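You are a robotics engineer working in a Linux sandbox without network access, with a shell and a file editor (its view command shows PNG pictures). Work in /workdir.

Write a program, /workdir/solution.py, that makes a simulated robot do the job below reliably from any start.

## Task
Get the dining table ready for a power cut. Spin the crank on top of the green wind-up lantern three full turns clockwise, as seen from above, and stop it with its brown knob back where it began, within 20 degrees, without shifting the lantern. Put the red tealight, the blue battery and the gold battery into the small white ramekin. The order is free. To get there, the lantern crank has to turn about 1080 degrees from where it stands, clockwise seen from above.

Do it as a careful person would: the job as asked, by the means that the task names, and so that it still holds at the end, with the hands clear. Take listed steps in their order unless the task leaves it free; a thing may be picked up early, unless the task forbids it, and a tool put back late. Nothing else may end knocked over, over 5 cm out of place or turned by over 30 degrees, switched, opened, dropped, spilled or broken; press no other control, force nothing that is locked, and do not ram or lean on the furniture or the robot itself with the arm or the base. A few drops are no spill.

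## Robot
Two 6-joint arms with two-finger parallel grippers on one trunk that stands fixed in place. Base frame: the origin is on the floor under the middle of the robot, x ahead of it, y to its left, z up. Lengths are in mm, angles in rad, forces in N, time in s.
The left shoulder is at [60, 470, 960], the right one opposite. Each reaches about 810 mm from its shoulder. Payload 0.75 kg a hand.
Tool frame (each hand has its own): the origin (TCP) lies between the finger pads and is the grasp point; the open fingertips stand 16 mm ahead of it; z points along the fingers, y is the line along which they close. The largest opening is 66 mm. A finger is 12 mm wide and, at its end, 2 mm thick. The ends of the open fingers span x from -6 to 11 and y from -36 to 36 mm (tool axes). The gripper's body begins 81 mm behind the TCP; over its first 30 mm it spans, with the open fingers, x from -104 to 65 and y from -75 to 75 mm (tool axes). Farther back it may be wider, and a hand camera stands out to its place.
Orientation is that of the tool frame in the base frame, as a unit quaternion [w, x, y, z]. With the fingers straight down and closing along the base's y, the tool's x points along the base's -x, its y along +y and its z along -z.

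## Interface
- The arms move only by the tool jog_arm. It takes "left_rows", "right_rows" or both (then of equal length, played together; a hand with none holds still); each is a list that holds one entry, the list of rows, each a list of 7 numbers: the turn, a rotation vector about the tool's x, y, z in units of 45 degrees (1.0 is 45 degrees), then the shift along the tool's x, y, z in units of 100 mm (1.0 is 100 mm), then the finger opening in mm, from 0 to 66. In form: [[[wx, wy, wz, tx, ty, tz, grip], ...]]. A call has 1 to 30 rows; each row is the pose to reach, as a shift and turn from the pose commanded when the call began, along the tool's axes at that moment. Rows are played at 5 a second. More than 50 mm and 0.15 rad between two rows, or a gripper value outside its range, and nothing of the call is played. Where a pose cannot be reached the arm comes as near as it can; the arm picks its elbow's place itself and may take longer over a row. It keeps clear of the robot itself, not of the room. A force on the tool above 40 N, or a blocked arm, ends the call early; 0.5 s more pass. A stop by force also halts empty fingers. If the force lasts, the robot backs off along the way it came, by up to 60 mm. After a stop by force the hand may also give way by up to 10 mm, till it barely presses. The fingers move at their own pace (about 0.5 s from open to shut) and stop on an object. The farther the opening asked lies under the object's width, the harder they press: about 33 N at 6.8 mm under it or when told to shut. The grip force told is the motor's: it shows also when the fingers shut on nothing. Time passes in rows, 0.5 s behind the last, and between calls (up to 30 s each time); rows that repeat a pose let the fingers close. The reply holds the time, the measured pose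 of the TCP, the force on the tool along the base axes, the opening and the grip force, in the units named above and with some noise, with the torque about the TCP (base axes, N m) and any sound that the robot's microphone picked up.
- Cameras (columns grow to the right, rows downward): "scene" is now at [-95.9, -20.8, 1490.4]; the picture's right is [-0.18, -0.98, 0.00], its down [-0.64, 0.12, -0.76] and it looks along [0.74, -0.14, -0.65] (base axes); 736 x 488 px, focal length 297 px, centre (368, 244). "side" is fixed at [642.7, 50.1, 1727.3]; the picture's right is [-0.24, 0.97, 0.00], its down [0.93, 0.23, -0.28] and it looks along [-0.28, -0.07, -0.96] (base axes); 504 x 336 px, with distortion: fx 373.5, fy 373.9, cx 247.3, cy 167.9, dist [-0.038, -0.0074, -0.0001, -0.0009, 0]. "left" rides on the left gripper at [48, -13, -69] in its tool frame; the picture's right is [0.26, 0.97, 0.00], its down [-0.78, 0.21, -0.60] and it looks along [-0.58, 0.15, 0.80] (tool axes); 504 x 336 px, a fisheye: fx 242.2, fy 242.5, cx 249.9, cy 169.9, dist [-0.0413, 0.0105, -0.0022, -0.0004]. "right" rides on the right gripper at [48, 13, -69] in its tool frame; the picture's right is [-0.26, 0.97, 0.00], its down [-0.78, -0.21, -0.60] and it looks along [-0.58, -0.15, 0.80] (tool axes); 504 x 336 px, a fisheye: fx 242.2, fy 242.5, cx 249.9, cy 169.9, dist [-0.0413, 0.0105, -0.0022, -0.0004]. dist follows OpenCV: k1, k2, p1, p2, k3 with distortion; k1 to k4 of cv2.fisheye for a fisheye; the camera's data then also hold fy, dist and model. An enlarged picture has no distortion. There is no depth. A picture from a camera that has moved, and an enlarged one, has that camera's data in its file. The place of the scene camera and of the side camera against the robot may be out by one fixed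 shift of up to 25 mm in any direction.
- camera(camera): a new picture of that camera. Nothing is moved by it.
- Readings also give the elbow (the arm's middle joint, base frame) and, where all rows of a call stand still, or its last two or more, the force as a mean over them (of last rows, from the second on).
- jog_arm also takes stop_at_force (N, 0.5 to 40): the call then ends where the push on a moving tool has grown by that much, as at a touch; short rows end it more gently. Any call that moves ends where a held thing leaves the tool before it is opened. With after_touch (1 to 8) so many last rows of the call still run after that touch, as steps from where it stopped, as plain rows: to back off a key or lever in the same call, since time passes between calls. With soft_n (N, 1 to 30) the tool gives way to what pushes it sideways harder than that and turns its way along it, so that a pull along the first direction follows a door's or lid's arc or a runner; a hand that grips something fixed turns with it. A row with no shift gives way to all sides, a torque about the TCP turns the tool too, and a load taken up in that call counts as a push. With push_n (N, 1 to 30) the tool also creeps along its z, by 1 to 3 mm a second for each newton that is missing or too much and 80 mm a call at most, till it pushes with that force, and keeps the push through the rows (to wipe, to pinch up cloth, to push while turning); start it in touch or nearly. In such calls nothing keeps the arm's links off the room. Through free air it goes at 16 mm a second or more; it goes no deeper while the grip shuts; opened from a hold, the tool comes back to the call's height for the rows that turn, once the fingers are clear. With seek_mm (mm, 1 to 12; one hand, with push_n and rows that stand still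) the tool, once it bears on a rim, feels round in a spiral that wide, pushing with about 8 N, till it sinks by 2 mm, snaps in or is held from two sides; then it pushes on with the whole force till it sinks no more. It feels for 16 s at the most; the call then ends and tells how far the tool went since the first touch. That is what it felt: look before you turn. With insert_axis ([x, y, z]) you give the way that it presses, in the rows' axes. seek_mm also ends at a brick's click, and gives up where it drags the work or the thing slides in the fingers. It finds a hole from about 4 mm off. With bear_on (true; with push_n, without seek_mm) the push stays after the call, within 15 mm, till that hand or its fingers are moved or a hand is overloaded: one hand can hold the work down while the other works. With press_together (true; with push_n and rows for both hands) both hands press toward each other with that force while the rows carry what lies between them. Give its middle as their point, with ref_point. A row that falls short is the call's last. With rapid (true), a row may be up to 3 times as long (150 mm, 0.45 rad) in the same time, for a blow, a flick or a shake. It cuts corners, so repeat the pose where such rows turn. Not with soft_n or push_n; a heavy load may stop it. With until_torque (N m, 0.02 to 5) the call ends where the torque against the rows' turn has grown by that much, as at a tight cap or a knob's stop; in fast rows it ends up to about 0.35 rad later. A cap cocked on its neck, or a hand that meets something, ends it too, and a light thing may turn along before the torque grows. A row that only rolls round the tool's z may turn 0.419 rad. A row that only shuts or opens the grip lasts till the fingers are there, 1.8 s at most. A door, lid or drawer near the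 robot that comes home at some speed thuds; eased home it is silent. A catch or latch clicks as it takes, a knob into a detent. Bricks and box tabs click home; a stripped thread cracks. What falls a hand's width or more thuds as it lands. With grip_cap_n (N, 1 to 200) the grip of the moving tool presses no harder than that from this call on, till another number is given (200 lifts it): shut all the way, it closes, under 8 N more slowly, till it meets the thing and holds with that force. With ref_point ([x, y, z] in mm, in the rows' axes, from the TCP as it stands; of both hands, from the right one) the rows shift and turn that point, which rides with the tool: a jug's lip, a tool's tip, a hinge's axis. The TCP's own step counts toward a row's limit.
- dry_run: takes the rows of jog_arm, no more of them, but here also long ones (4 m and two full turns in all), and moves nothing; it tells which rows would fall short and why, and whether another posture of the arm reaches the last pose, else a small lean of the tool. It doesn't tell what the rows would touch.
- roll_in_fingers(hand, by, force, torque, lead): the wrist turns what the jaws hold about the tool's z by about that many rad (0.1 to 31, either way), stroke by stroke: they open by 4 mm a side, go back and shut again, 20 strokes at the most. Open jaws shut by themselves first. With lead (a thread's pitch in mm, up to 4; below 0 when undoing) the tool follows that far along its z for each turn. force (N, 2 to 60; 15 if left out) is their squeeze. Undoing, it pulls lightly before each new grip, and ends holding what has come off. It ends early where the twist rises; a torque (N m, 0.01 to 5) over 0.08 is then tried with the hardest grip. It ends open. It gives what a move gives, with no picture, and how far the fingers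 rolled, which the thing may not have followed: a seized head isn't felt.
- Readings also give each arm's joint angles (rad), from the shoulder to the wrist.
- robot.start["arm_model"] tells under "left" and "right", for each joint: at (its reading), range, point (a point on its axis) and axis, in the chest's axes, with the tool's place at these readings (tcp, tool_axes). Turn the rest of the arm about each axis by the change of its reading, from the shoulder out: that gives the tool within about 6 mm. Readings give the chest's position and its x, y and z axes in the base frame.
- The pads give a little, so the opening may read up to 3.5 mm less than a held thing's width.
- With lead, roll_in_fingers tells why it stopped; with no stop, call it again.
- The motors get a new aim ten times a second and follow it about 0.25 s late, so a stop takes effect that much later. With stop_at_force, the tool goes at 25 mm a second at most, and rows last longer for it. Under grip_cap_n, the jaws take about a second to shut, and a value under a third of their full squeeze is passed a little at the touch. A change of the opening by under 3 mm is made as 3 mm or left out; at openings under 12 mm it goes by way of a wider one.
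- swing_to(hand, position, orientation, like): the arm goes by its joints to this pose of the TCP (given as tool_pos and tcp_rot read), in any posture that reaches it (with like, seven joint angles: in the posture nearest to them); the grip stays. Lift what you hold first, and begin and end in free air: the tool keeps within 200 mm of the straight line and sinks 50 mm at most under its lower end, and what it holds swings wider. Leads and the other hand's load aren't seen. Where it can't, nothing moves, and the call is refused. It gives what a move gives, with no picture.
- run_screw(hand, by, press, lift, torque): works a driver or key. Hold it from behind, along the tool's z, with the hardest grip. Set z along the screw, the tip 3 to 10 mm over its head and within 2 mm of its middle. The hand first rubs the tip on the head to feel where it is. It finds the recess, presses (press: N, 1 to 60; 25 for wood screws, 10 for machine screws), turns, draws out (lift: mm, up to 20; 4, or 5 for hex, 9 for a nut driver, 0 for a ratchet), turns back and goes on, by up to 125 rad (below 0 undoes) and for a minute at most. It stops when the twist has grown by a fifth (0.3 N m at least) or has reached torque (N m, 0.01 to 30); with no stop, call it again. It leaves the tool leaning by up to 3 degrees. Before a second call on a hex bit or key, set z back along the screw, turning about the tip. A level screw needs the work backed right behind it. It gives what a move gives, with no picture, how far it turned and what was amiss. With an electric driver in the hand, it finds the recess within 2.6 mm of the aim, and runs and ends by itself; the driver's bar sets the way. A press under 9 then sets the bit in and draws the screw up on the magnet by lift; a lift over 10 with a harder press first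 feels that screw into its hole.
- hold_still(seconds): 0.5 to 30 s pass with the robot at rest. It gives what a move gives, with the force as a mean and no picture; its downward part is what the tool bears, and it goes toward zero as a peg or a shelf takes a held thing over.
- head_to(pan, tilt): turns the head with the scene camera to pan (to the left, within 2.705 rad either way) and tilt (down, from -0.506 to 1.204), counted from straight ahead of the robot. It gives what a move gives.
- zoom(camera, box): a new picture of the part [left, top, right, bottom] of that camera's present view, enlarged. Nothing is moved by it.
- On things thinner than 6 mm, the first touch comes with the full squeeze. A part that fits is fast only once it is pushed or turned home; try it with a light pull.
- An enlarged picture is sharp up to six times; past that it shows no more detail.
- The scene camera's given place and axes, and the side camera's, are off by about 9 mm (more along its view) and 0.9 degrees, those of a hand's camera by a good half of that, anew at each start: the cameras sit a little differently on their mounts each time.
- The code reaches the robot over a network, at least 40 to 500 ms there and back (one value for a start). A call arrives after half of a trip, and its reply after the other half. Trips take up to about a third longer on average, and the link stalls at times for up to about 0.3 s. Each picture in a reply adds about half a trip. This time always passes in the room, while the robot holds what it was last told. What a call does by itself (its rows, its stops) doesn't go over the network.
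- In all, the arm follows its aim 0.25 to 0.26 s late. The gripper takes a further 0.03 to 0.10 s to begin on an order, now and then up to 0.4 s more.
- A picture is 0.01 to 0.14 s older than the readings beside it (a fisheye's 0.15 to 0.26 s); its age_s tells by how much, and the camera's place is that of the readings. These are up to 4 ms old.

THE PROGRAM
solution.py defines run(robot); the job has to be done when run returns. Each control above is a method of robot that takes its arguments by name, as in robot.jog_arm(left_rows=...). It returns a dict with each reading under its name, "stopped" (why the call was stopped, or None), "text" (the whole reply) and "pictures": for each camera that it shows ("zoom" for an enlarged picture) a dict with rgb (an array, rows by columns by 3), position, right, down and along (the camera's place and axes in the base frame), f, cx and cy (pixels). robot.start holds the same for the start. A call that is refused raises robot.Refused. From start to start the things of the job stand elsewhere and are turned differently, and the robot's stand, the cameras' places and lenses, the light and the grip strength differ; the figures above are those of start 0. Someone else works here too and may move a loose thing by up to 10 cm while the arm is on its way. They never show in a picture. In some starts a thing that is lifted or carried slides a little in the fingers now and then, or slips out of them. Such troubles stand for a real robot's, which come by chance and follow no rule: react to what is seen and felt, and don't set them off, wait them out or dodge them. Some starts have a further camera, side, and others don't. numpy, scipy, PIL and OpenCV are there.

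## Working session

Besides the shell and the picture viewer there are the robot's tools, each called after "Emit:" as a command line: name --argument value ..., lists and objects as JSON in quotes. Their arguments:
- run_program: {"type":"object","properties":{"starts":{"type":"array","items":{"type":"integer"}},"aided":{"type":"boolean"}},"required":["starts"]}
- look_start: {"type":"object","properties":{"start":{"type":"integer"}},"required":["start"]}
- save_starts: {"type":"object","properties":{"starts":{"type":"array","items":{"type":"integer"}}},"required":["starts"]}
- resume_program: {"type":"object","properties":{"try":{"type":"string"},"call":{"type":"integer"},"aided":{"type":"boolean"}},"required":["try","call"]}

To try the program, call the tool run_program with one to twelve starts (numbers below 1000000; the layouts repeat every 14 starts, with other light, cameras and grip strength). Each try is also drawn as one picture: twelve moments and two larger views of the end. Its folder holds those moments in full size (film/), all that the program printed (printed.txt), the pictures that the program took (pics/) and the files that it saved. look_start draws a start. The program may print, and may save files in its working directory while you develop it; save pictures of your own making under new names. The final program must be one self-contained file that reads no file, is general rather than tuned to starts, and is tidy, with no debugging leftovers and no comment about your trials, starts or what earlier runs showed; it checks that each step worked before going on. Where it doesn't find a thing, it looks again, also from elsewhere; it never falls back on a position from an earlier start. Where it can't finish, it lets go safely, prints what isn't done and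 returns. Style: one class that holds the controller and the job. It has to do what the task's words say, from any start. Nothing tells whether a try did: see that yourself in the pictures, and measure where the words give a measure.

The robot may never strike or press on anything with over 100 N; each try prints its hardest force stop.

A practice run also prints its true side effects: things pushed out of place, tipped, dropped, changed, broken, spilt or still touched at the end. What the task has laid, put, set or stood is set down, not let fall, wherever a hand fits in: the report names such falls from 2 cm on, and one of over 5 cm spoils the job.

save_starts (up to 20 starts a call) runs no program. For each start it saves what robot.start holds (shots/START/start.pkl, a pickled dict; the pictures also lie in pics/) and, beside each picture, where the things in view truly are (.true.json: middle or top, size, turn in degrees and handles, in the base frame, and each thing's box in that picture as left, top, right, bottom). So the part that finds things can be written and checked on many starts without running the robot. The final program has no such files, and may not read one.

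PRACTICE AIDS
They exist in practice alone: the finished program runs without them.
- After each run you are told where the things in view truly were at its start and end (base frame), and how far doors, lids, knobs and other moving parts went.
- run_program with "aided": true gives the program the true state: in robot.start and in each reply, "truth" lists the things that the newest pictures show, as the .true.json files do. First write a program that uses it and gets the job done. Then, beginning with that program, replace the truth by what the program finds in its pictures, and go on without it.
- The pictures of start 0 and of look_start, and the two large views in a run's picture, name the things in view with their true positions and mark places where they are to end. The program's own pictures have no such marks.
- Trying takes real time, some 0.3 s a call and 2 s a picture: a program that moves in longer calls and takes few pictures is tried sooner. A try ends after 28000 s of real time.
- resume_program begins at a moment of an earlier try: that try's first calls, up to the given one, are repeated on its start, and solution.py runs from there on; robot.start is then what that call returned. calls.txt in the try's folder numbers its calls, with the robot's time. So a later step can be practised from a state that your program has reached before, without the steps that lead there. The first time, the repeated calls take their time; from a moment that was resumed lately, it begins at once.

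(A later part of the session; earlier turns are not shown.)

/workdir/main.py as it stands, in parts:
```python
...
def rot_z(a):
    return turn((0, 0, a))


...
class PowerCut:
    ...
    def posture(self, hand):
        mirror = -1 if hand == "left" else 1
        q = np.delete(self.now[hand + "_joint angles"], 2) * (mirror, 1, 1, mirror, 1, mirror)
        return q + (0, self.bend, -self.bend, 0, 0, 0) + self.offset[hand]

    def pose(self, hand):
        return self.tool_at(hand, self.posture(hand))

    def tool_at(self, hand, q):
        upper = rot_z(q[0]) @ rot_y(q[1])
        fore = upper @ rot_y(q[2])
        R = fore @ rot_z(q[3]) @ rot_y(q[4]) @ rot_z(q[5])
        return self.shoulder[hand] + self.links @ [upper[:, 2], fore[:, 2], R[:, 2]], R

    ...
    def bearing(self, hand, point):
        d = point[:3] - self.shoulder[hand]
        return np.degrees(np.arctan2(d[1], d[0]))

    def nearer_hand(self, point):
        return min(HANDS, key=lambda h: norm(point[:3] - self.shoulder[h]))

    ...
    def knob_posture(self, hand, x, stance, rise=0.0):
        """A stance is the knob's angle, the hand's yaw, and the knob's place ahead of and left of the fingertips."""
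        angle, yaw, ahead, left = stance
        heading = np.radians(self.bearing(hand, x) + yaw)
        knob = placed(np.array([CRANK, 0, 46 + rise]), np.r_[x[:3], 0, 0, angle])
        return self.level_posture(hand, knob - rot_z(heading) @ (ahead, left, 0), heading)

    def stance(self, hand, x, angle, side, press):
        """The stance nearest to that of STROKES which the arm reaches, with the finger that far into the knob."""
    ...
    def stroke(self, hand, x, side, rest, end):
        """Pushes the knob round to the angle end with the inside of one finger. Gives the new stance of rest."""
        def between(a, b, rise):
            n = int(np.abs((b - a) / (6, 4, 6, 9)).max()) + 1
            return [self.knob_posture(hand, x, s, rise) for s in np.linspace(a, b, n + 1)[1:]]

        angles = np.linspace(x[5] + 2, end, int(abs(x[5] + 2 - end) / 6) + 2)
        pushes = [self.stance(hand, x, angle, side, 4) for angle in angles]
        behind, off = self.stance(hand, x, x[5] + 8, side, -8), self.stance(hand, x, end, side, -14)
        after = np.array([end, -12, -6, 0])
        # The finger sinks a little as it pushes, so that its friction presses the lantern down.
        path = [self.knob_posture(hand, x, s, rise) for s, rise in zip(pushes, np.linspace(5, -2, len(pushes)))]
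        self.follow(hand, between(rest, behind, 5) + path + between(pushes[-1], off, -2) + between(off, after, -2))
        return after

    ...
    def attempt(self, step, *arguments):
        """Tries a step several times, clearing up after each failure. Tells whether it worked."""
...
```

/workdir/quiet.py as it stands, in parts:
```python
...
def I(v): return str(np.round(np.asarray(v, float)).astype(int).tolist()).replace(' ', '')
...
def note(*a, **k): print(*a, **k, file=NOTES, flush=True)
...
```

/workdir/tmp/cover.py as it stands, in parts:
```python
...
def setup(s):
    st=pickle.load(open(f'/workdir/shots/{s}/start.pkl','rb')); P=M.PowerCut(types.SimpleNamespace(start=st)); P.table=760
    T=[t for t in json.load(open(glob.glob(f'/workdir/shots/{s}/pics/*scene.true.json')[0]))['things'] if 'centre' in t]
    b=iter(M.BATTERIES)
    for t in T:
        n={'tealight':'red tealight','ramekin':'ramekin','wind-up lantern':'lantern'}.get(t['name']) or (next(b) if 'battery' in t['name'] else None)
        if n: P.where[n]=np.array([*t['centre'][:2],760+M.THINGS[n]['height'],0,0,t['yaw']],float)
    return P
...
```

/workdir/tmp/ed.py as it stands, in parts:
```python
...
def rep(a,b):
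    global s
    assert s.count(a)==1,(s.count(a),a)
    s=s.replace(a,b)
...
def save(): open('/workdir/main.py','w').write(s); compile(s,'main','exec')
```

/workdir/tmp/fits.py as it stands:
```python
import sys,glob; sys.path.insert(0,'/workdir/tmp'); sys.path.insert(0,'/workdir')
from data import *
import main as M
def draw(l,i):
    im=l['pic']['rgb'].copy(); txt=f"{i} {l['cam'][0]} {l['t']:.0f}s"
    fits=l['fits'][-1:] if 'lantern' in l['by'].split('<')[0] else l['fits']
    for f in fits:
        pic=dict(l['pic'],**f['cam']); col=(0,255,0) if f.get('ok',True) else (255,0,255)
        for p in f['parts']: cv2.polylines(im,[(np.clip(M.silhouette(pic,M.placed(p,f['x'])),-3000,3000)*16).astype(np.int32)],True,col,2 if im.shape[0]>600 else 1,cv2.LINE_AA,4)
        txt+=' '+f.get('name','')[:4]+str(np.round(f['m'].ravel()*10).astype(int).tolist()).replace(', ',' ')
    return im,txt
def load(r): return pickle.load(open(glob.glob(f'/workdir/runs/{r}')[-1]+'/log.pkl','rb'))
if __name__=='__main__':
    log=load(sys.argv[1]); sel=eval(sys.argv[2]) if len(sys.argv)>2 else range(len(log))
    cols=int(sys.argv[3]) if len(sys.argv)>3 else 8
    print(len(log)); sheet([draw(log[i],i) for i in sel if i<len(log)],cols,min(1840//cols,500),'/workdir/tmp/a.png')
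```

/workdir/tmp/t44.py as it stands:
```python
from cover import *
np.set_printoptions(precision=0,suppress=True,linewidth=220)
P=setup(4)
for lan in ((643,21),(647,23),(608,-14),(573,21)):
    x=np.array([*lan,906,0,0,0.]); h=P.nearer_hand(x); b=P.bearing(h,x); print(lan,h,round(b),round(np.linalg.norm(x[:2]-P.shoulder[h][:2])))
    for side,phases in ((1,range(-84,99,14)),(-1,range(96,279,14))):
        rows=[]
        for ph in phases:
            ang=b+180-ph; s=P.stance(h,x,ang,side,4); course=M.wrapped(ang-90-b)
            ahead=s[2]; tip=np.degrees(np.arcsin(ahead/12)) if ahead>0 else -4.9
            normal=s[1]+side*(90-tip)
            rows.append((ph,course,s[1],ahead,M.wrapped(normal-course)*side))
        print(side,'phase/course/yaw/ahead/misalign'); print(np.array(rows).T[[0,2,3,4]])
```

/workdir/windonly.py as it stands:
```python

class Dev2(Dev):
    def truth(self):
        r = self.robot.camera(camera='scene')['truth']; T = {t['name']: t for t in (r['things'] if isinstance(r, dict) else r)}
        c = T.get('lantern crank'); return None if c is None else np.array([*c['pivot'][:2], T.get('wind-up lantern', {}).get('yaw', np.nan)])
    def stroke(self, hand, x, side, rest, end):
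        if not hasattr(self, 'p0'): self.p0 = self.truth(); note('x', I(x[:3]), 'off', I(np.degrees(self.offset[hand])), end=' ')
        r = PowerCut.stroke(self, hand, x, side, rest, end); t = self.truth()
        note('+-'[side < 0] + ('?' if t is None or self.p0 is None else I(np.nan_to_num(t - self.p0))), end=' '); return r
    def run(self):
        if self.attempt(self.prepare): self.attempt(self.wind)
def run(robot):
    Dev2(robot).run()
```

```bash
cd /workdir/tmp; cat cover.py | head -40; cat > t45.py <<'E'
from cover import *
np.set_printoptions(precision=1,suppress=True,linewidth=220)
P=setup(4)
x=np.array([646,25,907,0,0,0.]); h=P.nearer_hand(x); b=P.bearing(h,x)
paths=[]
P.follow=lambda hand,path: paths.append(path)
import sys
for side,ph0,ph1 in ((1,-82,98),(-1,97,278)):
    x[5]=b+180-ph0
    rest=np.array([x[5],-12,-6,0])
    P.stroke(h,x,side,rest,b+180-ph1)
    path=paths[-1]; mark=path[0]; fall=np.zeros(6,int)
    print('side',side)
    for k,q in enumerate(path):
        moved=np.abs(q-mark)>(0.0008, 0.0008, 0.0015, 0.004, 0.003, 0.004)
        fall=np.where(moved,q<mark,fall).astype(int); mark=np.where(moved,q,mark)
        p,R=P.tool_at(h,q)
        print(k,np.degrees(q),fall,p)
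E
python t45.py
```

```text
from fits import *
import json,types,time
from multiprocessing import Pool
cv2.setNumThreads(1)
def setup(s):
    st=pickle.load(open(f'/workdir/shots/{s}/start.pkl','rb')); P=M.PowerCut(types.SimpleNamespace(start=st)); P.table=760
    T=[t for t in json.load(open(glob.glob(f'/workdir/shots/{s}/pics/*scene.true.json')[0]))['things'] if 'centre' in t]
    b=iter(M.BATTERIES)
    for t in T:
        n={'tealight':'red tealight','ramekin':'ramekin','wind-up lantern':'lantern'}.get(t['name']) or (next(b) if 'battery' in t['name'] else None)
        if n: P.where[n]=np.array([*t['centre'][:2],760+M.THINGS[n]['height'],0,0,t['yaw']],float)
    return P
def job(s):
    P=setup(s); rng=np.random.default_rng(s); W=dict(P.where); out=[]
    for name in [n for n in M.LOOSE if n in W]:
        for k in range(int(sys.argv[1])):
            while True:
                a=rng.uniform(0,7); x=W[name]+np.r_[(k>0)*rng.uniform(60,100)*np.array([np.cos(a),np.sin(a)]),0,0,0,(k>0)*rng.uniform(-30,30)]
                if k==0 or all(np.linalg.norm(x[:2]-w[:2])>M.THINGS[n]['radius']+M.THINGS[name]['radius']+15 for n,w in W.items() if n!=name): break
            P.where=dict(W,**{name:x}); P.held=None; P.contents={}; P.grip={h:M.THINGS[name]['width']+15 for h in M.HANDS}
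            c,R,h=min(((*P.plan_grasp(h,name,x),h) for h in M.HANDS),key=lambda o:o[0]); rel=None
            if R is not None:
                P.held=dict(hand=h,name=name,middle=P.grasp_point(name,R),axes=R.T@M.axes_of(x)); P.grip[h]=0; del P.where[name]
                if name=='red tealight': P.contents={n:np.array([0,y,-32.8,0,0,0]) for n,y in zip(M.BATTERIES,(-8,8))}
                try:
                    p,Q=P.plan_release(h); m=p+Q@P.held['middle']-W['ramekin'][:3]; A=Q@P.held['axes']
                    rel=(*m+(0,0,32.8-14.5*(name=='red tealight')),np.degrees(np.arccos(-Q[2,2])),np.degrees(abs(np.arcsin(A[2,0])) if name in M.BATTERIES else np.arccos(min(1,A[2,2]))),np.linalg.norm(p-200*Q[:,2]-P.shoulder[h]))
                except RuntimeError: pass
            out.append((s,name[:3],k,x[[0,1,5]],h[0],c,None if R is None else np.degrees(np.arccos(-R[2,2])),rel))
    return out
if __name__=='__main__':
    t=time.time()
    with Pool(2) as p: O=sum(p.map(job,range(14)),[])
    print(len(O),time.time()-t); pickle.dump(O,open('cover.pkl','wb'))
    for o in O:
        if o[7] is None or o[7][2]>10 or o[7][4]>15: print(*o[:5],'%.0f'%o[5],o[6] and '%.0f'%o[6],o[7] and np.array(o[7]))
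    A=np.array([o[7] for o in O if o[7]]); print(np.percentile(A[:,2:],[50,90,100],axis=0))
side 1
0 [-38.3  56.6  53.3  90.   -6.8  92.5] [0 0 0 0 0 0] [613.7   3.1 958.7]
1 [-39.4  57.1  52.4  90.   -2.2  90.8] [1 0 1 0 0 1] [617.    1.7 958.6]
2 [-40.6  57.9  51.3  90.    2.4  89.2] [1 0 1 0 0 1] [620.3   0.7 958.5]
3 [-41.7  58.8  49.9  90.    7.   87.6] [1 0 1 0 0 1] [623.7   0.2 958.4]
4 [-42.8  59.9  48.3  90.   11.6  86.2] [1 0 1 0 0 1] [627.2   0.  958.1]
5 [-43.8  61.3  46.3  90.   16.2  84.9] [1 0 1 0 0 1] [630.6   0.3 957.9]
6 [-44.7  62.9  44.   90.   20.8  83.8] [1 0 1 0 0 1] [634.    0.9 957.5]
7 [-45.6  64.7  41.4  90.   25.3  83. ] [1 0 1 0 0 1] [637.3   2.  957.2]
8 [-46.5  66.9  38.2  90.   29.9  82.3] [1 0 1 0 0 1] [640.5   3.5 956.7]
9 [-47.2  69.4  34.5  90.   34.5  82. ] [1 0 1 0 0 1] [643.5   5.4 956.3]
10 [-48.6  69.7  34.5  90.   43.   80.2] [1 0 1 0 0 1] [637.4  20.1 956. ]
11 [-49.6  70.   34.4  90.   46.9  79.4] [1 0 1 0 0 1] [631.3  23.7 955.6]
12 [-50.3  70.1  34.6  90.   49.9  78.6] [1 0 0 0 0 1] [625.8  27.2 955.2]
13 [-51.   70.3  34.6  90.   52.9  78. ] [1 0 0 0 0 1] [620.7  30.7 954.9]
14 [-51.5  70.4  34.8  90.   55.4  77.4] [1 0 0 0 0 1] [616.1  34.2 954.5]
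15 [-51.5  68.7  37.6  90.   55.2  76.5] [1 1 0 0 0 1] [612.7  37.7 954.5]
16 [-51.5  67.3  40.1  90.   55.1  75.6] [1 1 0 0 1 1] [609.7  41.4 954.4]
17 [-50.3  63.   46.6  90.   49.3  74.9] [0 1 0 0 1 1] [609.6  45.3 955. ]
18 [-48.3  58.6  52.7  90.   41.1  75.6] [0 1 0 0 1 0] [611.   49.3 955.8]
19 [-46.   55.3  57.1  90.   32.9  77.4] [0 1 0 0 1 0] [612.9  53.2 956.3]
20 [-43.6  52.9  60.1  90.   24.8  79.9] [0 1 0 0 1 0] [615.3  56.9 956.7]
21 [-41.1  51.3  62.   90.   16.9  82.9] [0 1 0 0 1 0] [618.   60.3 956.9]
22 [-38.5  50.5  62.9  90.    9.1  86.1] [0 1 0 0 1 0] [621.1  63.5 957. ]
23 [-35.9  50.3  63.1  90.    1.3  89.4] [0 1 0 0 1 0] [624.5  66.3 956.8]
24 [-33.4  50.8  62.4  90.   -6.5  92.8] [0 0 1 0 1 0] [628.1  68.8 956.5]
25 [-30.9  52.   60.9  90.  -14.2  95.9] [0 0 1 0 1 0] [632.   70.9 956. ]
26 [-28.4  53.9  58.4  90.  -22.1  98.8] [0 0 1 0 1 0] [636.   72.6 955.3]
27 [-26.1  56.7  54.9  90.  -30.1 101.2] [0 0 1 0 1 0] [640.2  74.  954.5]
28 [-24.   60.3  49.9  90.  -38.1 102.8] [0 0 1 0 1 0] [644.6  74.9 953.5]
29 [-22.1  65.2  42.9  90.  -46.2 103.3] [0 0 1 0 1 0] [649.   75.3 952.3]
30 [-20.7  70.5  34.8  90.  -52.7 102.3] [0 0 1 0 1 1] [653.3  75.8 951.1]
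31 [-20.5  70.5  34.7  90.  -52.1 102.1] [0 0 1 0 0 1] [656.7  78.4 950.9]
32 [-20.3  70.7  34.5  90.  -51.7 102. ] [0 0 1 0 0 1] [660.   80.9 950.7]
33 [-20.2  70.5  34.7  90.  -50.8 101.9] [0 1 0 0 0 1] [663.2  83.2 950.5]
34 [-20.1  70.4  34.8  90.  -49.9 101.7] [0 1 0 0 0 1] [666.3  85.  950.4]
35 [-20.3  70.3  34.8  90.  -48.4 101.4] [1 1 0 0 0 1] [669.9  85.  950.2]
36 [-20.5  70.4  34.5  90.  -46.8 101. ] [1 0 1 0 0 1] [673.7  84.2 950. ]
37 [-20.9  70.2  34.6  90.  -44.8 100.6] [1 1 0 0 0 1] [677.2  83.2 949.9]
38 [-21.3  70.1  34.7  90.  -42.8 100.2] [1 1 0 0 0 1] [680.5  81.8 949.8]
39 [-21.8  70.   34.7  90.  -40.7  99.7] [1 1 0 0 0 1] [683.6  79.9 949.6]
40 [-22.3  69.9  34.7  90.  -38.5  99.2] [1 1 0 0 0 1] [686.5  77.8 949.5]
41 [-22.9  69.9  34.7  90.  -36.4  98.7] [1 1 1 0 0 1] [689.2  75.2 949.3]
42 [-23.   70.1  34.5  90.  -38.3  99.1] [1 0 1 0 1 0] [683.5  71.3 949.3]
43 [-23.   70.2  34.4  90.  -40.2  99.6] [1 0 1 0 1 0] [677.6  67.8 949.2]
44 [-24.3  66.9  39.4  90.  -35.   99.5] [1 1 0 0 0 0] [674.7  66.7 949.8]
45 [-25.7  64.3  43.2  90.  -29.8  98.9] [1 1 0 0 0 1] [672.1  65.2 950.3]
46 [-27.2  62.3  46.   90.  -24.6  97.8] [1 1 0 0 0 1] [669.6  63.4 950.8]
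47 [-28.7  60.8  48.1  90.  -19.5  96.5] [1 1 0 0 0 1] [667.4  61.3 951.1]
side -1
0 [-30.1  58.7  50.2  90.  -14.6  94.9] [0 0 0 0 0 0] [664.6  61.4 958.3]
1 [-31.6  57.7  51.6  90.   -9.6  93.4] [1 1 0 0 0 1] [662.3  60.7 958.5]
2 [-33.   57.1  52.5  90.   -4.7  91.7] [1 1 0 0 0 1] [660.2  59.9 958.6]
3 [-34.6  56.7  53.1  90.    0.2  89.9] [1 1 0 0 0 1] [658.2  58.8 958.7]
4 [-36.1  56.7  53.2  90.    5.2  88.1] [1 1 0 0 0 1] [656.3  57.5 958.7]
5 [-37.6  56.9  52.8  90.   10.1  86.4] [1 0 1 0 0 1] [654.5  56.  958.6]
6 [-39.1  57.5  52.1  90.   15.1  84.7] [1 0 1 0 0 1] [652.9  54.4 958.5]
7 [-40.7  58.5  50.9  90.   20.1  83.1] [1 0 1 0 0 1] [651.5  52.6 958.2]
8 [-42.1  59.8  49.1  90.   25.2  81.7] [1 0 1 0 0 1] [650.3  50.6 957.9]
9 [-43.6  61.5  46.7  90.   30.3  80.5] [1 0 1 0 0 1] [649.3  48.5 957.5]
10 [-44.9  63.7  43.6  90.   35.4  79.7] [1 0 1 0 0 1] [648.5  46.3 957. ]
11 [-46.2  66.5  39.6  90.   40.6  79.4] [1 0 1 0 0 1] [648.   44.  956.5]
12 [-47.4  70.   34.4  90.   45.7  79.6] [1 0 1 0 0 0] [647.8  41.7 955.8]
13 [-46.8  69.6  34.7  90.   41.2  80.5] [0 1 0 0 1 0] [650.9  33.  956. ]
14 [-46.1  69.5  34.6  90.   38.6  81.1] [0 1 0 0 1 0] [655.   30.9 955.9]
15 [-45.4  69.4  34.7  90.   35.6  81.7] [0 1 0 0 1 0] [658.6  28.2 955.8]
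16 [-44.8  69.4  34.5  90.   32.7  82.4] [0 1 1 0 1 0] [661.8  24.9 955.6]
17 [-44.1  69.3  34.5  90.   29.4  83.1] [0 1 1 0 1 0] [664.5  21.4 955.5]
18 [-43.3  69.   34.7  90.   25.8  83.9] [0 1 0 0 1 0] [666.7  17.7 955.4]
19 [-42.7  69.2  34.4  90.   22.9  84.6] [0 0 1 0 1 0] [668.3  13.8 955.2]
20 [-42.1  69.   34.5  90.   19.7  85.4] [0 1 0 0 1 0] [668.8  10.  955.1]
21 [-41.5  69.   34.5  90.   16.5  86.1] [0 1 0 0 1 0] [669.    6.1 954.9]
22 [-41.   69.   34.4  90.   13.5  86.8] [0 0 1 0 1 0] [668.7   2.2 954.7]
23 [-40.4  69.   34.4  90.   10.2  87.6] [0 0 1 0 1 0] [667.9  -1.5 954.5]
24 [-39.8  69.   34.4  90.    6.6  88.4] [0 1 1 0 1 0] [666.7  -5.2 954.3]
25 [-39.1  69.   34.4  90.    2.9  89.3] [0 1 1 0 1 0] [665.   -8.7 954.1]
26 [-38.5  68.5  35.2  90.   -0.4  90.1] [0 1 0 0 1 0] [661.5 -10.8 954. ]
27 [-36.9  68.3  35.6  90.   -7.8  91.9] [0 1 0 0 1 0] [657.8 -12.1 953.8]
28 [-35.2  68.8  35.   90.  -15.1  93.7] [0 0 1 0 1 0] [654.  -13.  953.4]
29 [-35.1  68.7  35.1  90.  -16.6  94. ] [0 0 0 0 1 0] [650.6 -15.  953.2]
30 [-35.5  68.7  35.3  90.  -16.2  94. ] [1 1 0 0 0 0] [647.9 -18.3 953. ]
31 [-36.   68.8  35.1  90.  -15.8  93.8] [1 0 1 0 0 0] [645.5 -22.1 952.8]
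32 [-36.4  68.4  35.6  90.  -15.4  93.8] [1 1 0 0 0 1] [642.3 -24.7 952.6]
33 [-36.8  68.4  35.7  90.  -15.   93.7] [1 1 0 0 0 1] [639.6 -28.1 952.4]
34 [-37.2  68.3  35.9  90.  -14.6  93.6] [1 1 0 0 0 1] [636.8 -31.  952.2]
35 [-37.5  67.4  37.2  90.  -14.2  93.7] [1 1 0 0 0 1] [632.8 -31.8 952.1]
36 [-37.5  66.3  39.   90.  -14.9  94. ] [1 1 0 0 1 0] [627.9 -31.  952.1]
37 [-35.7  66.2  39.6  90.  -22.4  96.1] [0 1 0 0 1 0] [621.7 -27.1 951.8]
38 [-33.8  66.8  39.   90.  -30.   98.1] [0 0 1 0 1 0] [616.1 -22.6 951.3]
39 [-31.9  68.4  37.1  90.  -37.8  99.6] [0 0 1 0 1 0] [611.3 -17.5 950.6]
40 [-30.3  70.2  34.6  90.  -44.3 100.5] [0 0 1 0 1 0] [607.2 -12.3 949.9]
41 [-29.6  70.4  34.6  90.  -47.3 101.1] [0 0 1 0 1 0] [603.4  -8.1 949.6]
42 [-29.2  69.9  35.6  90.  -49.  101.9] [0 1 0 0 1 0] [599.9  -4.2 949.3]
43 [-29.1  68.3  38.3  90.  -48.9 102.7] [0 1 0 0 1 0] [596.4  -0.5 949.3]
44 [-28.9  66.9  40.7  90.  -49.  103.5] [0 1 0 0 1 0] [593.2   3.6 949.3]
45 [-28.5  68.1  38.8  90.  -49.4 103. ] [0 0 1 0 1 1] [598.1   4.5 949.1]
46 [-28.2  69.3  36.7  90.  -49.9 102.4] [0 0 1 0 1 1] [603.    5.4 948.9]
47 [-29.1  66.6  40.8  90.  -45.  102.5] [1 1 0 0 0 1] [604.    4.9 949.5]
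48 [-30.2  64.2  44.1  90.  -40.1 102.1] [1 1 0 0 0 1] [605.    4.4 950. ]
49 [-31.2  62.3  46.8  90.  -35.2 101.3] [1 1 0 0 0 1] [606.1   4.1 950.5]
50 [-32.3  60.7  49.   90.  -30.3 100.2] [1 1 0 0 0 1] [607.1   4.  950.9]
51 [-33.5  59.3  50.7  90.  -25.5  98.9] [1 1 0 0 0 1] [608.1   4.  951.2]
52 [-34.7  58.3  52.1  90.  -20.8  97.5] [1 1 0 0 0 1] [609.    4.2 951.5]
53 [-35.8  57.4  53.1  90.  -16.1  95.9] [1 1 0 0 0 1] [609.8   4.5 951.7]
54 [-37.   56.8  53.9  90.  -11.4  94.3] [1 1 0 0 0 1] [610.6   4.9 951.9]
```

```bash
cd /workdir; cat > windlog2.py <<'E'

class Dev2(Dev):
    chunk = None; count = 0
    def stroke(self, hand, x, side, rest, end):
        self.count += 1
        if self.count > 4: raise SystemExit
        self.chunk = (side, self.bearing(hand, x), x); note('\nside', side, 'x', I(x[:3]), 'lag', I(1000 * self.lag[hand]))
        try: return super().stroke(hand, x, side, rest, end)
        finally: self.chunk = None
    def follow(self, hand, path):
        if not self.chunk or self.chunk[0] > 0: return super().follow(hand, path)
        for k in range(0, len(path), 2):
            super().follow(hand, path[k:k + 2]); q = path[k:k + 2][-1]; F = np.array(self.now[hand + '_contact_force'])
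            B = rot_z(-np.radians(self.chunk[1])); d = B @ (self.pose(hand)[0] - self.tool_at(hand, q)[0])
            if 8 < k < 44: note(k + 1, I(np.degrees(q)), I(self.falling[hand]), 'dq', I(1000 * (self.posture(hand) - q)), 'miss', I(d), 'F', I(B @ F))
    def run(self):
        try:
            if self.attempt(self.prepare): self.attempt(self.wind)
        except SystemExit: pass
def run(robot):
    Dev2(robot).run()
E
cat main.py quiet.py windlog2.py > solution.py
```

```text
(no output)
```

Emit:
run_program --starts '[700606,910060]' --aided true

```text
start 700606: the program ran to its end; ended at 182 s after 130 calls; force stops 0; side effects: none; picture: runs/052_start700606/film.png
truly, at the start (base frame, mm): lantern crank middle [622.0, -1.0, 944.0], turned to 0.0 degrees (shut 0.0, open 360.0); tealight middle [552.0, 134.0, 767.0], turned 58.0 degrees; ramekin top [474.0, 21.0, 764.0], turned -135.0 degrees; rechargeable battery middle [538.0, -98.0, 767.0], turned -96.0 degrees; rechargeable battery middle [595.0, 263.0, 767.0], turned 80.0 degrees; ramekin middle [474.0, 21.0, 783.0], turned -135.0 degrees; wind-up lantern middle [643.0, 21.0, 835.0], turned -135.0 degrees
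truly, at the end (base frame, mm): lantern crank middle [619.0, -1.0, 944.0], turned to 719.4 degrees (shut 0.0, open 360.0); tealight middle [552.0, 134.0, 767.0], turned 58.0 degrees; ramekin top [474.0, 21.0, 764.0], turned -135.0 degrees; rechargeable battery middle [538.0, -98.0, 767.0], turned -96.0 degrees; rechargeable battery middle [595.0, 263.0, 767.0], turned 80.0 degrees; wind-up lantern middle [642.0, 20.0, 835.0], turned -138.0 degrees; ramekin middle [474.0, 21.0, 783.0], turned -135.0 degrees; tealight middle [735.0, -99.0, 767.0], turned -135.0 degrees
truly, parts that move: lantern crank turns from 0 (shut) to 360 (open) degrees: 0 at the start, 0 to 719.4 on the way, 719.4 at the end; wallet flap turns from 0 (shut) to 175 (open) degrees: -0 at the start, -0 to -0 on the way, -0 at the end; salt mill top turns from 0 (shut) to 360 (open) degrees: 0 at the start, 0 to 0 on the way, 0 at the end

start 910060: the program ran to its end; ended at 194 s after 126 calls; force stops 0; side effects: none; picture: runs/052_start910060/film.png
truly, at the start (base frame, mm): lantern crank middle [622.0, -1.0, 944.0], turned to 0.0 degrees (shut 0.0, open 360.0); tealight middle [552.0, 134.0, 767.0], turned 58.0 degrees; ramekin top [474.0, 21.0, 764.0], turned -135.0 degrees; rechargeable battery middle [538.0, -98.0, 767.0], turned -96.0 degrees; rechargeable battery middle [595.0, 263.0, 767.0], turned 80.0 degrees; ramekin middle [474.0, 21.0, 783.0], turned -135.0 degrees; wind-up lantern middle [643.0, 21.0, 835.0], turned -135.0 degrees
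truly, at the end (base frame, mm): lantern crank middle [620.0, 0.0, 944.0], turned to 720.8 degrees (shut 0.0, open 360.0); tealight middle [552.0, 134.0, 767.0], turned 58.0 degrees; ramekin top [474.0, 21.0, 764.0], turned -135.0 degrees; rechargeable battery middle [538.0, -98.0, 767.0], turned -96.0 degrees; rechargeable battery middle [595.0, 263.0, 767.0], turned 80.0 degrees; wind-up lantern middle [643.0, 21.0, 835.0], turned -136.0 degrees; ramekin middle [474.0, 21.0, 783.0], turned -135.0 degrees; tealight middle [735.0, -99.0, 767.0], turned -135.0 degrees
truly, parts that move: lantern crank turns from 0 (shut) to 360 (open) degrees: 0 at the start, 0 to 720.9 on the way, 720.8 at the end; salt mill top turns from 0 (shut) to 360 (open) degrees: 0 at the start, 0 to 0 on the way, 0 at the end; wallet flap turns from 0 (shut) to 175 (open) degrees: -0 at the start, -0 to -0 on the way, -0 at the end
```

```bash
cd /workdir; cat runs/052_*/notes.txt
```

```text
table [760,757,762] [-2,3] [-2,-1] [-3,3]

side 1 x [648,22,906] lag [[-2,5,-1,-4,-2,-4],[2,-2,15,4,6,4]]
-0 
side -1 x [648,23,906] lag [[-2,5,-1,-4,-2,-4],[2,-2,15,4,6,4]]
169 11 [-47,66,40,90,42,79] [1,0,1,1,0,1] dq [-1,1,3,-9,-5,3] miss [0,-2,-3] F [-25,5,4]
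13 [-48,70,35,90,44,80] [0,1,1,0,1,0] dq [3,-18,13,2,4,-8] miss [-2,3,8] F [-3,1,-4]
15 [-46,70,35,90,39,81] [0,1,0,0,1,0] dq [0,-15,7,7,1,-7] miss [-1,0,8] F [11,-3,-4]
17 [-45,69,34,90,34,82] [0,1,1,1,1,0] dq [0,-12,-17,-21,4,21] miss [1,0,14] F [4,-2,-3]
19 [-44,69,34,90,27,84] [0,0,1,0,1,0] dq [0,-4,7,5,-1,-1] miss [-1,0,0] F [-9,1,6]
21 [-42,69,34,90,20,85] [0,0,1,1,1,0] dq [1,-2,6,14,0,-15] miss [0,1,0] F [-8,-1,4]
23 [-41,69,34,90,14,87] [0,0,1,1,1,0] dq [3,0,6,-3,5,1] miss [-1,3,-3] F [-15,0,10]
25 [-39,69,34,90,6,89] [0,1,1,1,1,0] dq [1,3,-5,73,7,-80] miss [1,2,2] F [13,1,-19]
27 [-39,69,34,90,4,89] [1,1,0,1,0,1] dq [6,-4,6,124,1,-126] miss [0,5,2] F [11,3,-18]
29 [-37,68,36,90,-9,92] [0,1,0,1,1,0] dq [3,1,3,5,7,-5] miss [0,4,-2] F [12,-1,-13]
31 [-35,69,35,90,-17,94] [1,0,1,1,1,0] dq [0,2,-1,11,0,-7] miss [0,0,-1] F [-18,0,9]
33 [-36,69,35,90,-16,94] [1,1,0,1,0,0] dq [2,0,5,-21,1,20] miss [0,2,-1] F [24,4,-12]
35 [-37,69,36,90,-15,94] [1,1,1,0,0,1] dq [3,1,-4,9,-2,-7] miss [0,2,1] F [7,2,-6]
37 [-38,68,36,90,-14,94] [1,1,0,1,0,0] dq [7,-1,-1,11,-1,-5] miss [0,5,1] F [20,3,-13]
39 [-36,67,38,90,-23,96] [0,1,0,1,1,0] dq [1,-3,3,5,5,-3] miss [0,2,0] F [27,0,-10]
41 [-32,69,36,90,-38,99] [0,0,1,1,1,0] dq [-2,-3,12,-10,7,17] miss [0,-1,-2] F [-28,-3,4]
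43 [-30,70,35,90,-46,101] [0,0,1,0,1,0] dq [0,0,-3,9,5,2] miss [1,0,0] F [-17,-4,3]

side 1 x [648,22,906] lag [[-2,5,-1,-4,-2,-4],[2,-2,15,4,6,4]]
367 
side -1 x [648,23,906] lag [[-2,5,-1,-4,-2,-4],[2,-2,15,4,6,4]]
528 11 [-47,66,40,90,43,79] [1,0,1,1,0,1] dq [-1,3,3,-5,-7,0] miss [0,-2,-4] F [-25,5,4]
13 [-48,70,35,90,44,80] [0,1,1,0,1,0] dq [1,-12,-5,2,-1,4] miss [1,1,11] F [0,-1,-4]
15 [-47,70,35,90,40,81] [0,1,0,0,1,0] dq [1,-8,15,12,-2,-10] miss [-1,0,1] F [28,-6,-7]
17 [-45,69,35,90,34,82] [0,1,1,1,1,0] dq [-1,-11,18,12,2,-19] miss [-2,0,1] F [12,-3,-10]
19 [-44,69,35,90,28,83] [0,0,1,1,1,0] dq [0,1,6,12,6,-17] miss [-1,1,-3] F [-25,2,6]
21 [-42,69,35,90,21,85] [0,1,1,1,1,0] dq [0,-5,6,28,1,-32] miss [0,0,3] F [19,-3,-11]
23 [-41,69,34,90,14,87] [0,0,1,1,1,0] dq [3,-2,6,42,1,-43] miss [0,2,1] F [-10,1,7]
25 [-39,69,34,90,6,88] [0,0,1,1,1,0] dq [3,3,-6,-14,6,12] miss [0,3,0] F [-2,1,5]
27 [-39,69,34,90,3,89] [1,1,0,0,0,1] dq [11,1,6,63,-3,-65] miss [0,8,-3] F [11,2,-19]
29 [-37,68,36,90,-8,92] [0,1,0,1,1,0] dq [3,3,7,-35,13,34] miss [0,5,-5] F [7,0,-11]
31 [-35,69,35,90,-17,94] [0,0,1,0,1,0] dq [5,0,6,-12,1,26] miss [0,4,-2] F [-18,-1,9]
33 [-36,69,35,90,-16,94] [1,1,0,0,0,1] dq [0,2,3,-9,6,9] miss [0,1,-3] F [24,2,-12]
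35 [-37,68,36,90,-15,94] [1,1,0,0,0,1] dq [7,1,2,4,0,5] miss [0,5,-2] F [18,2,-13]
37 [-38,68,36,90,-14,94] [1,0,0,1,0,1] dq [5,6,1,-14,-5,10] miss [0,3,-4] F [0,2,5]
39 [-36,67,38,90,-22,96] [0,1,0,0,1,0] dq [-3,0,11,-7,10,18] miss [-1,0,-5] F [28,0,-10]
41 [-32,69,36,90,-38,99] [0,0,1,0,1,0] dq [-2,-5,12,5,5,6] miss [-1,0,-3] F [-25,-3,4]
43 [-30,70,35,90,-46,101] [0,0,0,1,1,0] dq [-1,0,0,7,6,0] miss [0,0,-1] F [6,-1,5]
table [760,760,760] [-2,3] [-1,2] [2,1]

side 1 x [644,30,907] lag [[-2,5,-1,-4,-2,-4],[2,-2,15,4,6,4]]
0 
side -1 x [643,30,907] lag [[-2,5,-1,-4,-2,-4],[2,-2,15,4,6,4]]
192 11 [-46,70,34,90,43,80] [1,0,1,0,0,1] dq [0,3,3,-2,-8,-6] miss [0,-1,-4] F [-27,5,3]
13 [-45,69,34,90,35,82] [0,1,1,0,1,0] dq [0,4,-6,-5,5,10] miss [0,1,-1] F [-2,-1,-8]
15 [-44,69,35,90,29,83] [0,1,0,0,1,0] dq [2,0,-1,0,7,7] miss [0,3,1] F [20,-3,-9]
17 [-43,69,34,90,23,85] [0,0,1,0,1,0] dq [4,0,4,17,-1,-13] miss [0,3,-1] F [-24,1,8]
19 [-42,69,35,90,18,86] [0,1,1,1,1,0] dq [3,1,-1,14,6,-20] miss [0,3,0] F [12,0,-11]
21 [-41,69,34,90,13,87] [0,1,1,1,1,0] dq [3,1,-3,9,8,-7] miss [0,4,1] F [7,0,-9]
23 [-38,68,37,90,-1,90] [0,1,0,1,1,0] dq [4,-4,6,91,4,-86] miss [-1,4,0] F [10,0,-17]
25 [-35,68,35,90,-15,94] [0,0,1,1,1,0] dq [0,-5,13,-37,3,45] miss [-1,0,-1] F [-18,-1,8]
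27 [-36,69,35,90,-16,94] [1,1,0,0,0,1] dq [4,-3,12,-16,5,20] miss [-1,4,-3] F [21,2,-14]
29 [-36,68,36,90,-15,94] [1,1,1,0,0,1] dq [3,-3,1,0,1,0] miss [0,3,2] F [1,1,-6]
31 [-37,67,38,90,-14,94] [1,1,0,0,0,1] dq [2,-1,4,-16,2,20] miss [0,2,0] F [22,1,-13]
33 [-37,65,41,90,-15,94] [0,1,0,0,1,0] dq [6,2,-1,14,-2,-5] miss [0,4,-2] F [22,-1,-14]
35 [-34,65,41,90,-30,99] [0,0,1,1,1,0] dq [2,-1,1,2,0,1] miss [0,1,0] F [-22,-2,5]
37 [-30,69,36,90,-46,101] [0,0,1,1,1,0] dq [1,-5,20,-9,4,20] miss [-1,1,-3] F [-26,-3,4]
39 [-29,68,38,90,-49,103] [0,1,0,0,1,0] dq [0,-4,17,-4,2,18] miss [-2,0,-4] F [33,4,-8]
41 [-29,65,43,90,-49,104] [0,1,0,0,1,0] dq [0,-3,16,-7,-2,21] miss [-2,-1,-3] F [31,6,-7]
43 [-28,68,39,90,-50,103] [0,0,1,0,1,1] dq [-3,-16,27,3,6,10] miss [-3,-2,-1] F [-27,-6,4]

side 1 x [643,29,907] lag [[-2,5,-1,-4,-2,-4],[2,-2,15,4,6,4]]
371 
side -1 x [643,30,907] lag [[-2,5,-1,-4,-2,-4],[2,-2,15,4,6,4]]
542 11 [-46,66,40,90,42,79] [1,0,1,0,0,1] dq [-1,-1,8,0,-6,-5] miss [0,-2,-3] F [-25,5,3]
13 [-47,70,35,90,42,80] [0,1,0,0,1,0] dq [1,-14,9,-4,-2,4] miss [-1,1,5] F [-5,0,-4]
15 [-46,70,34,90,37,81] [0,0,1,0,1,0] dq [4,-4,5,5,-1,-2] miss [0,3,1] F [-11,1,4]
17 [-44,69,35,90,31,83] [0,1,0,1,1,0] dq [4,2,7,14,-1,-22] miss [0,3,-3] F [30,-4,-9]
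19 [-43,69,34,90,25,84] [0,0,1,1,1,0] dq [4,3,5,7,3,-10] miss [-1,3,-4] F [-23,2,6]
21 [-42,69,35,90,20,85] [0,1,1,1,1,0] dq [7,-9,20,49,2,-56] miss [-2,6,0] F [25,-3,-13]
23 [-42,69,34,90,15,86] [0,0,1,1,1,0] dq [8,-3,8,16,-2,-15] miss [-1,6,-1] F [-13,1,8]
25 [-40,68,36,90,5,89] [0,1,0,1,1,0] dq [7,12,-8,-21,-1,21] miss [1,5,-6] F [11,-1,-20]
27 [-36,68,37,90,-9,92] [0,0,1,0,1,0] dq [3,3,-4,-12,1,22] miss [1,3,0] F [-12,0,10]
29 [-35,69,35,90,-16,94] [1,0,1,0,0,0] dq [6,1,-3,5,9,10] miss [1,6,0] F [-15,1,9]
31 [-36,69,35,90,-16,94] [1,0,1,1,0,1] dq [3,3,-6,16,4,-20] miss [1,3,-1] F [-17,2,8]
33 [-37,68,37,90,-15,94] [1,1,0,1,0,0] dq [6,5,-5,-7,-2,7] miss [1,4,-1] F [22,2,-14]
35 [-37,66,40,90,-14,94] [1,1,0,0,0,1] dq [5,6,1,-28,0,32] miss [0,3,-4] F [22,1,-13]
37 [-35,65,42,90,-23,97] [0,1,0,0,1,0] dq [1,4,-1,0,2,12] miss [0,1,-2] F [27,-1,-10]
39 [-32,67,40,90,-38,100] [0,0,1,0,1,0] dq [-1,-7,13,2,8,13] miss [-1,1,-1] F [-25,-3,4]
41 [-29,70,36,90,-49,102] [0,0,1,0,1,0] dq [0,4,-2,7,-1,3] miss [0,0,-3] F [-27,-4,4]
43 [-29,67,41,90,-49,104] [0,1,0,1,1,0] dq [0,15,-21,9,-6,-9] miss [2,0,-2] F [33,5,-8]
```

```bash
cd /workdir/tmp; python t44.py
```

```text
(643, 21) left -38 736
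1 phase/course/yaw/ahead/misalign
[[-84. -70. -56. -42. -28. -14.   0.  14.  28.  42.  56.  70.  84.  98.]
 [ 32.  39.  42.  37.  23.   9.  -5. -19. -33. -36. -34. -31. -27. -23.]
 [-33. -29. -24. -20. -18. -16. -14. -12. -10.  -8.  -4.  -4.  -4.  -5.]
 [-47. -26.  -9.  -0.  -0.  -0.  -0.  -0.  -0.  11.  27.  44.  62.  80.]]
-1 phase/course/yaw/ahead/misalign
[[ 96. 110. 124. 138. 152. 166. 180. 194. 208. 222. 236. 250. 264. 278.]
 [ 32.  27.  21.  14.   8.   1. -10. -15. -15. -15. -21. -35. -42. -42.]
 [  3.  -1.  -6.  -9. -11. -13. -11. -12. -16. -19. -16. -12.  -8.  -5.]
 [ 37.  48.  40.  32.  25.  18.  15.   6.  -8. -22. -30. -30. -37. -51.]]
(647, 23) left -37 738
1 phase/course/yaw/ahead/misalign
[[-84. -70. -56. -42. -28. -14.   0.  14.  28.  42.  56.  70.  84.  98.]
 [ 32.  38.  42.  37.  23.   9.  -5. -19. -33. -35. -33. -30. -26. -22.]
 [-33. -29. -24. -20. -18. -16. -14. -12. -10.  -8.  -4.  -4.  -4.  -5.]
 [-48. -27.  -9.  -0.  -0.  -0.  -0.  -0.  -0.  11.  27.  45.  63.  81.]]
-1 phase/course/yaw/ahead/misalign
[[ 96. 110. 124. 138. 152. 166. 180. 194. 208. 222. 236. 250. 264. 278.]
 [ 32.  26.  20.  13.   6.   1. -10. -15. -15. -15. -21. -35. -41. -42.]
 [  3.  -1.  -6.  -9. -11. -11.  -9. -11. -14. -18. -16. -12.  -8.  -5.]
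 [ 38.  49.  41.  34.  27.  18.  15.   6.  -8. -22. -30. -30. -38. -51.]]
(608, -14) right 40 713
1 phase/course/yaw/ahead/misalign
[[-84. -70. -56. -42. -28. -14.   0.  14.  28.  42.  56.  70.  84.  98.]
 [ 42.  42.  42.  37.  23.   9.  -5. -19. -33. -42. -41. -38. -35. -32.]
 [-33. -29. -24. -20. -18. -16. -14. -12. -10.  -8.  -4.  -4.  -4.  -5.]
 [-37. -23.  -9.  -0.  -0.  -0.  -0.  -0.  -0.   5.  20.  37.  54.  71.]]
-1 phase/course/yaw/ahead/misalign
[[ 96. 110. 124. 138. 152. 166. 180. 194. 208. 222. 236. 250. 264. 278.]
 [ 40.  36.  31.  26.  18.   4. -10. -15. -15. -15. -21. -35. -42. -42.]
 [  3.  -1.  -6.  -9. -11. -13. -15. -19. -22. -19. -16. -12.  -8.  -5.]
 [ 29.  39.  30.  20.  15.  15.  15.   6.  -8. -22. -30. -30. -37. -51.]]
(573, 21) left -41 682
1 phase/course/yaw/ahead/misalign
[[-84. -70. -56. -42. -28. -14.   0.  14.  28.  42.  56.  70.  84.  98.]
 [ 42.  42.  42.  37.  23.   9.  -5. -19. -33. -42. -42. -42. -42. -41.]
 [-33. -29. -24. -20. -18. -16. -14. -12. -10.  -8.  -4.  -4.  -4.  -5.]
 [-37. -23.  -9.  -0.  -0.  -0.  -0.  -0.  -0.   5.  19.  33.  47.  62.]]
-1 phase/course/yaw/ahead/misalign
[[ 96. 110. 124. 138. 152. 166. 180. 194. 208. 222. 236. 250. 264. 278.]
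 [ 42.  42.  42.  32.  18.   4. -10. -15. -15. -15. -21. -35. -42. -42.]
 [  3.  -1.  -6.  -9. -11. -13. -15. -19. -22. -19. -16. -12.  -8.  -5.]
 [ 27.  33.  19.  15.  15.  15.  15.   6.  -8. -22. -30. -30. -37. -51.]]
```

```bash
cd /workdir/tmp; cat ed.py; python - <<'E'
from ed import *
rep("""        self.follow(hand, between(rest, behind, 5) + path + between(pushes[-1], off, -2) + between(off, after, -2))
""","""        approach = between(rest, behind, 5)
        approach += approach[-1:] * 2                               # lets the trailing joints arrive before they reverse
        self.follow(hand, approach + path + between(pushes[-1], off, -2) + between(off, after, -2))
""")
save()
E
cd ..; awk 'length>120' main.py; cat main.py quiet.py windonly.py > solution.py
```

```text
s=open('/workdir/main.py').read()
def rep(a,b):
    global s
    assert s.count(a)==1,(s.count(a),a)
    s=s.replace(a,b)
def between(a,b,new):
    global s
    i=s.index(a); j=s.index(b,i)
    s=s[:i]+new+s[j:]
def save(): open('/workdir/main.py','w').write(s); compile(s,'main','exec')
        approach += approach[-1:] * 2                               # lets the trailing joints arrive before they reverse
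```

Emit:
run_program --starts '[700606,910060,910102]' --aided true

```text
start 700606: the program ran to its end; ended at 192 s after 98 calls; force stops 0; side effects: none; picture: runs/053_start700606/film.png
truly, at the start (base frame, mm): lantern crank middle [622.0, -1.0, 944.0], turned to 0.0 degrees (shut 0.0, open 360.0); tealight middle [552.0, 134.0, 767.0], turned 58.0 degrees; ramekin top [474.0, 21.0, 764.0], turned -135.0 degrees; rechargeable battery middle [538.0, -98.0, 767.0], turned -96.0 degrees; rechargeable battery middle [595.0, 263.0, 767.0], turned 80.0 degrees; ramekin middle [474.0, 21.0, 783.0], turned -135.0 degrees; wind-up lantern middle [643.0, 21.0, 835.0], turned -135.0 degrees
truly, at the end (base frame, mm): lantern crank middle [621.0, -5.0, 944.0], turned to 1071.8 degrees (shut 0.0, open 360.0); tealight middle [552.0, 134.0, 767.0], turned 58.0 degrees; ramekin top [474.0, 21.0, 764.0], turned -135.0 degrees; rechargeable battery middle [538.0, -98.0, 767.0], turned -96.0 degrees; rechargeable battery middle [595.0, 263.0, 767.0], turned 80.0 degrees
truly, parts that move: lantern crank turns from 0 (shut) to 360 (open) degrees: 0 at the start, 0 to 1071.8 on the way, 1071.8 at the end; wallet flap turns from 0 (shut) to 175 (open) degrees: -0 at the start, -0 to -0 on the way, -0 at the end; salt mill top turns from 0 (shut) to 360 (open) degrees: 0 at the start, 0 to 0 on the way, 0 at the end

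start 910060: the program ran to its end; ended at 207 s after 98 calls; force stops 0; side effects: none; picture: runs/053_start910060/film.png
truly, at the start (base frame, mm): lantern crank middle [622.0, -1.0, 944.0], turned to 0.0 degrees (shut 0.0, open 360.0); tealight middle [552.0, 134.0, 767.0], turned 58.0 degrees; ramekin top [474.0, 21.0, 764.0], turned -135.0 degrees; rechargeable battery middle [538.0, -98.0, 767.0], turned -96.0 degrees; rechargeable battery middle [595.0, 263.0, 767.0], turned 80.0 degrees; ramekin middle [474.0, 21.0, 783.0], turned -135.0 degrees; wind-up lantern middle [643.0, 21.0, 835.0], turned -135.0 degrees
truly, at the end (base frame, mm): lantern crank middle [621.0, -2.0, 944.0], turned to 1074.4 degrees (shut 0.0, open 360.0); tealight middle [552.0, 134.0, 767.0], turned 58.0 degrees; ramekin top [474.0, 21.0, 764.0], turned -135.0 degrees; rechargeable battery middle [538.0, -98.0, 767.0], turned -96.0 degrees; rechargeable battery middle [595.0, 263.0, 767.0], turned 80.0 degrees
truly, parts that move: lantern crank turns from 0 (shut) to 360 (open) degrees: 0 at the start, 0 to 1074.4 on the way, 1074.4 at the end; wallet flap turns from 0 (shut) to 175 (open) degrees: -0 at the start, -0 to -0 on the way, -0 at the end; salt mill top turns from 0 (shut) to 360 (open) degrees: 0 at the start, 0 to 0 on the way, 0 at the end

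start 910102: the program ran to its end; ended at 181 s after 94 calls; force stops 0; side effects: none; picture: runs/053_start910102/film.png
truly, at the start (base frame, mm): lantern crank middle [622.0, -1.0, 944.0], turned to 0.0 degrees (shut 0.0, open 360.0); tealight middle [552.0, 134.0, 767.0], turned 58.0 degrees; ramekin top [474.0, 21.0, 764.0], turned -135.0 degrees; rechargeable battery middle [538.0, -98.0, 767.0], turned -96.0 degrees; rechargeable battery middle [595.0, 263.0, 767.0], turned 80.0 degrees; ramekin middle [474.0, 21.0, 783.0], turned -135.0 degrees; wind-up lantern middle [643.0, 21.0, 835.0], turned -135.0 degrees
truly, at the end (base frame, mm): lantern crank middle [623.0, -3.0, 944.0], turned to 1072.9 degrees (shut 0.0, open 360.0); tealight middle [552.0, 134.0, 767.0], turned 58.0 degrees; ramekin top [474.0, 21.0, 764.0], turned -135.0 degrees; rechargeable battery middle [538.0, -98.0, 767.0], turned -96.0 degrees; rechargeable battery middle [595.0, 263.0, 767.0], turned 80.0 degrees
truly, parts that move: lantern crank turns from 0 (shut) to 360 (open) degrees: 0 at the start, 0 to 1072.9 on the way, 1072.9 at the end; salt mill top turns from 0 (shut) to 360 (open) degrees: 0 at the start, 0 to 0 on the way, 0 at the end; wallet flap turns from 0 (shut) to 175 (open) degrees: -0 at the start, -0 to -0 on the way, -0 at the end
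```

```bash
cd /workdir; for d in runs/053_*; do echo ${d#*start} $(tail -n +2 $d/notes.txt); done
```

```text
700606 x [648,22,906] off [0,1,-1,1,1,0] +[1,0,0] -[-1,-1,-2] +[-1,-1,-2] -[-1,-1,-3] +[-1,-1,-3] -[-2,-2,-4] (1077)
910060 x [646,30,907] off [0,0,0,2,1,0] +[0,0,0] -[0,0,-1] +[0,0,-2] -[-1,0,-2] +[-1,0,-2] -[-1,0,-2] +[-1,0,-2] (1078)
910102 x [645,29,908] off [0,0,0,2,1,0] +[0,0,0] -[0,0,0] +[0,0,-1] -[0,0,-1] +[0,0,-1] -[0,0,-1] (1075)
```

```bash
cd /workdir; cat > windvar.py <<'E'

VARIANTS = [dict(), dict(step=3), dict(top=9, low=-4), dict(split=190)]
TURNS = 5
class Dev2(Dev):
    def truth(self):
        r = self.robot.camera(camera='scene')['truth']; T = {t['name']: t for t in (r['things'] if isinstance(r, dict) else r)}
        c = T.get('lantern crank'); return None if c is None else np.array([*c['pivot'][:2], T.get('wind-up lantern', {}).get('yaw', np.nan)])
    def mark(self, tag):
        t = self.truth(); note(tag + ('?' if t is None else I(np.nan_to_num(t - self.p0))), end=' ')
    def stroke(self, hand, x, side, rest, end):
        V = self.V if side < 0 else {}
        def between(a, b, rise):
            n = int(np.abs((b - a) / (6, 4, 6, 9)).max()) + 1
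            return [self.knob_posture(hand, x, s, rise) for s in np.linspace(a, b, n + 1)[1:]]
        top, low = V.get('top', 5), V.get('low', -2)
        angles = np.linspace(x[5] + 2, end, int(abs(x[5] + 2 - end) / V.get('step', 6)) + 2)
        pushes = [self.stance(hand, x, angle, side, 4) for angle in angles]
        behind, off = self.stance(hand, x, x[5] + 8, side, -8), self.stance(hand, x, end, side, -14)
        after = np.array([end, -12, -6, 0])
        path = [self.knob_posture(hand, x, s, rise) for s, rise in zip(pushes, np.linspace(top, low, len(pushes)))]
        approach = between(rest, behind, top); approach += approach[-1:] * 2
        tail = between(pushes[-1], off, low) + between(off, after, low)
        if 'split' in V:
            ph = (self.bearing(hand, x) + 180 - angles) % 360; a, b, c = (int(np.argmax(ph > v)) for v in (140, 185, 235))
            self.follow(hand, approach + path[:a]); self.mark('a'); self.follow(hand, path[a:b]); self.mark('b'); self.follow(hand, path[b:c]); self.mark('c'); self.follow(hand, path[c:] + tail)
        else: self.follow(hand, approach + path + tail)
        self.mark('+-'[side < 0]); return after
    def run(self):
        global WINDING
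        WINDING = 360.0 * TURNS
        if self.attempt(self.prepare):
            for self.V in VARIANTS:
                self.knob = None; self.p0 = self.truth(); note('\n', self.V, I(self.p0)); self.attempt(self.wind)
def run(robot):
    Dev2(robot).run()
E
cat main.py quiet.py windvar.py > solution.py
```

```text
(no output)
```

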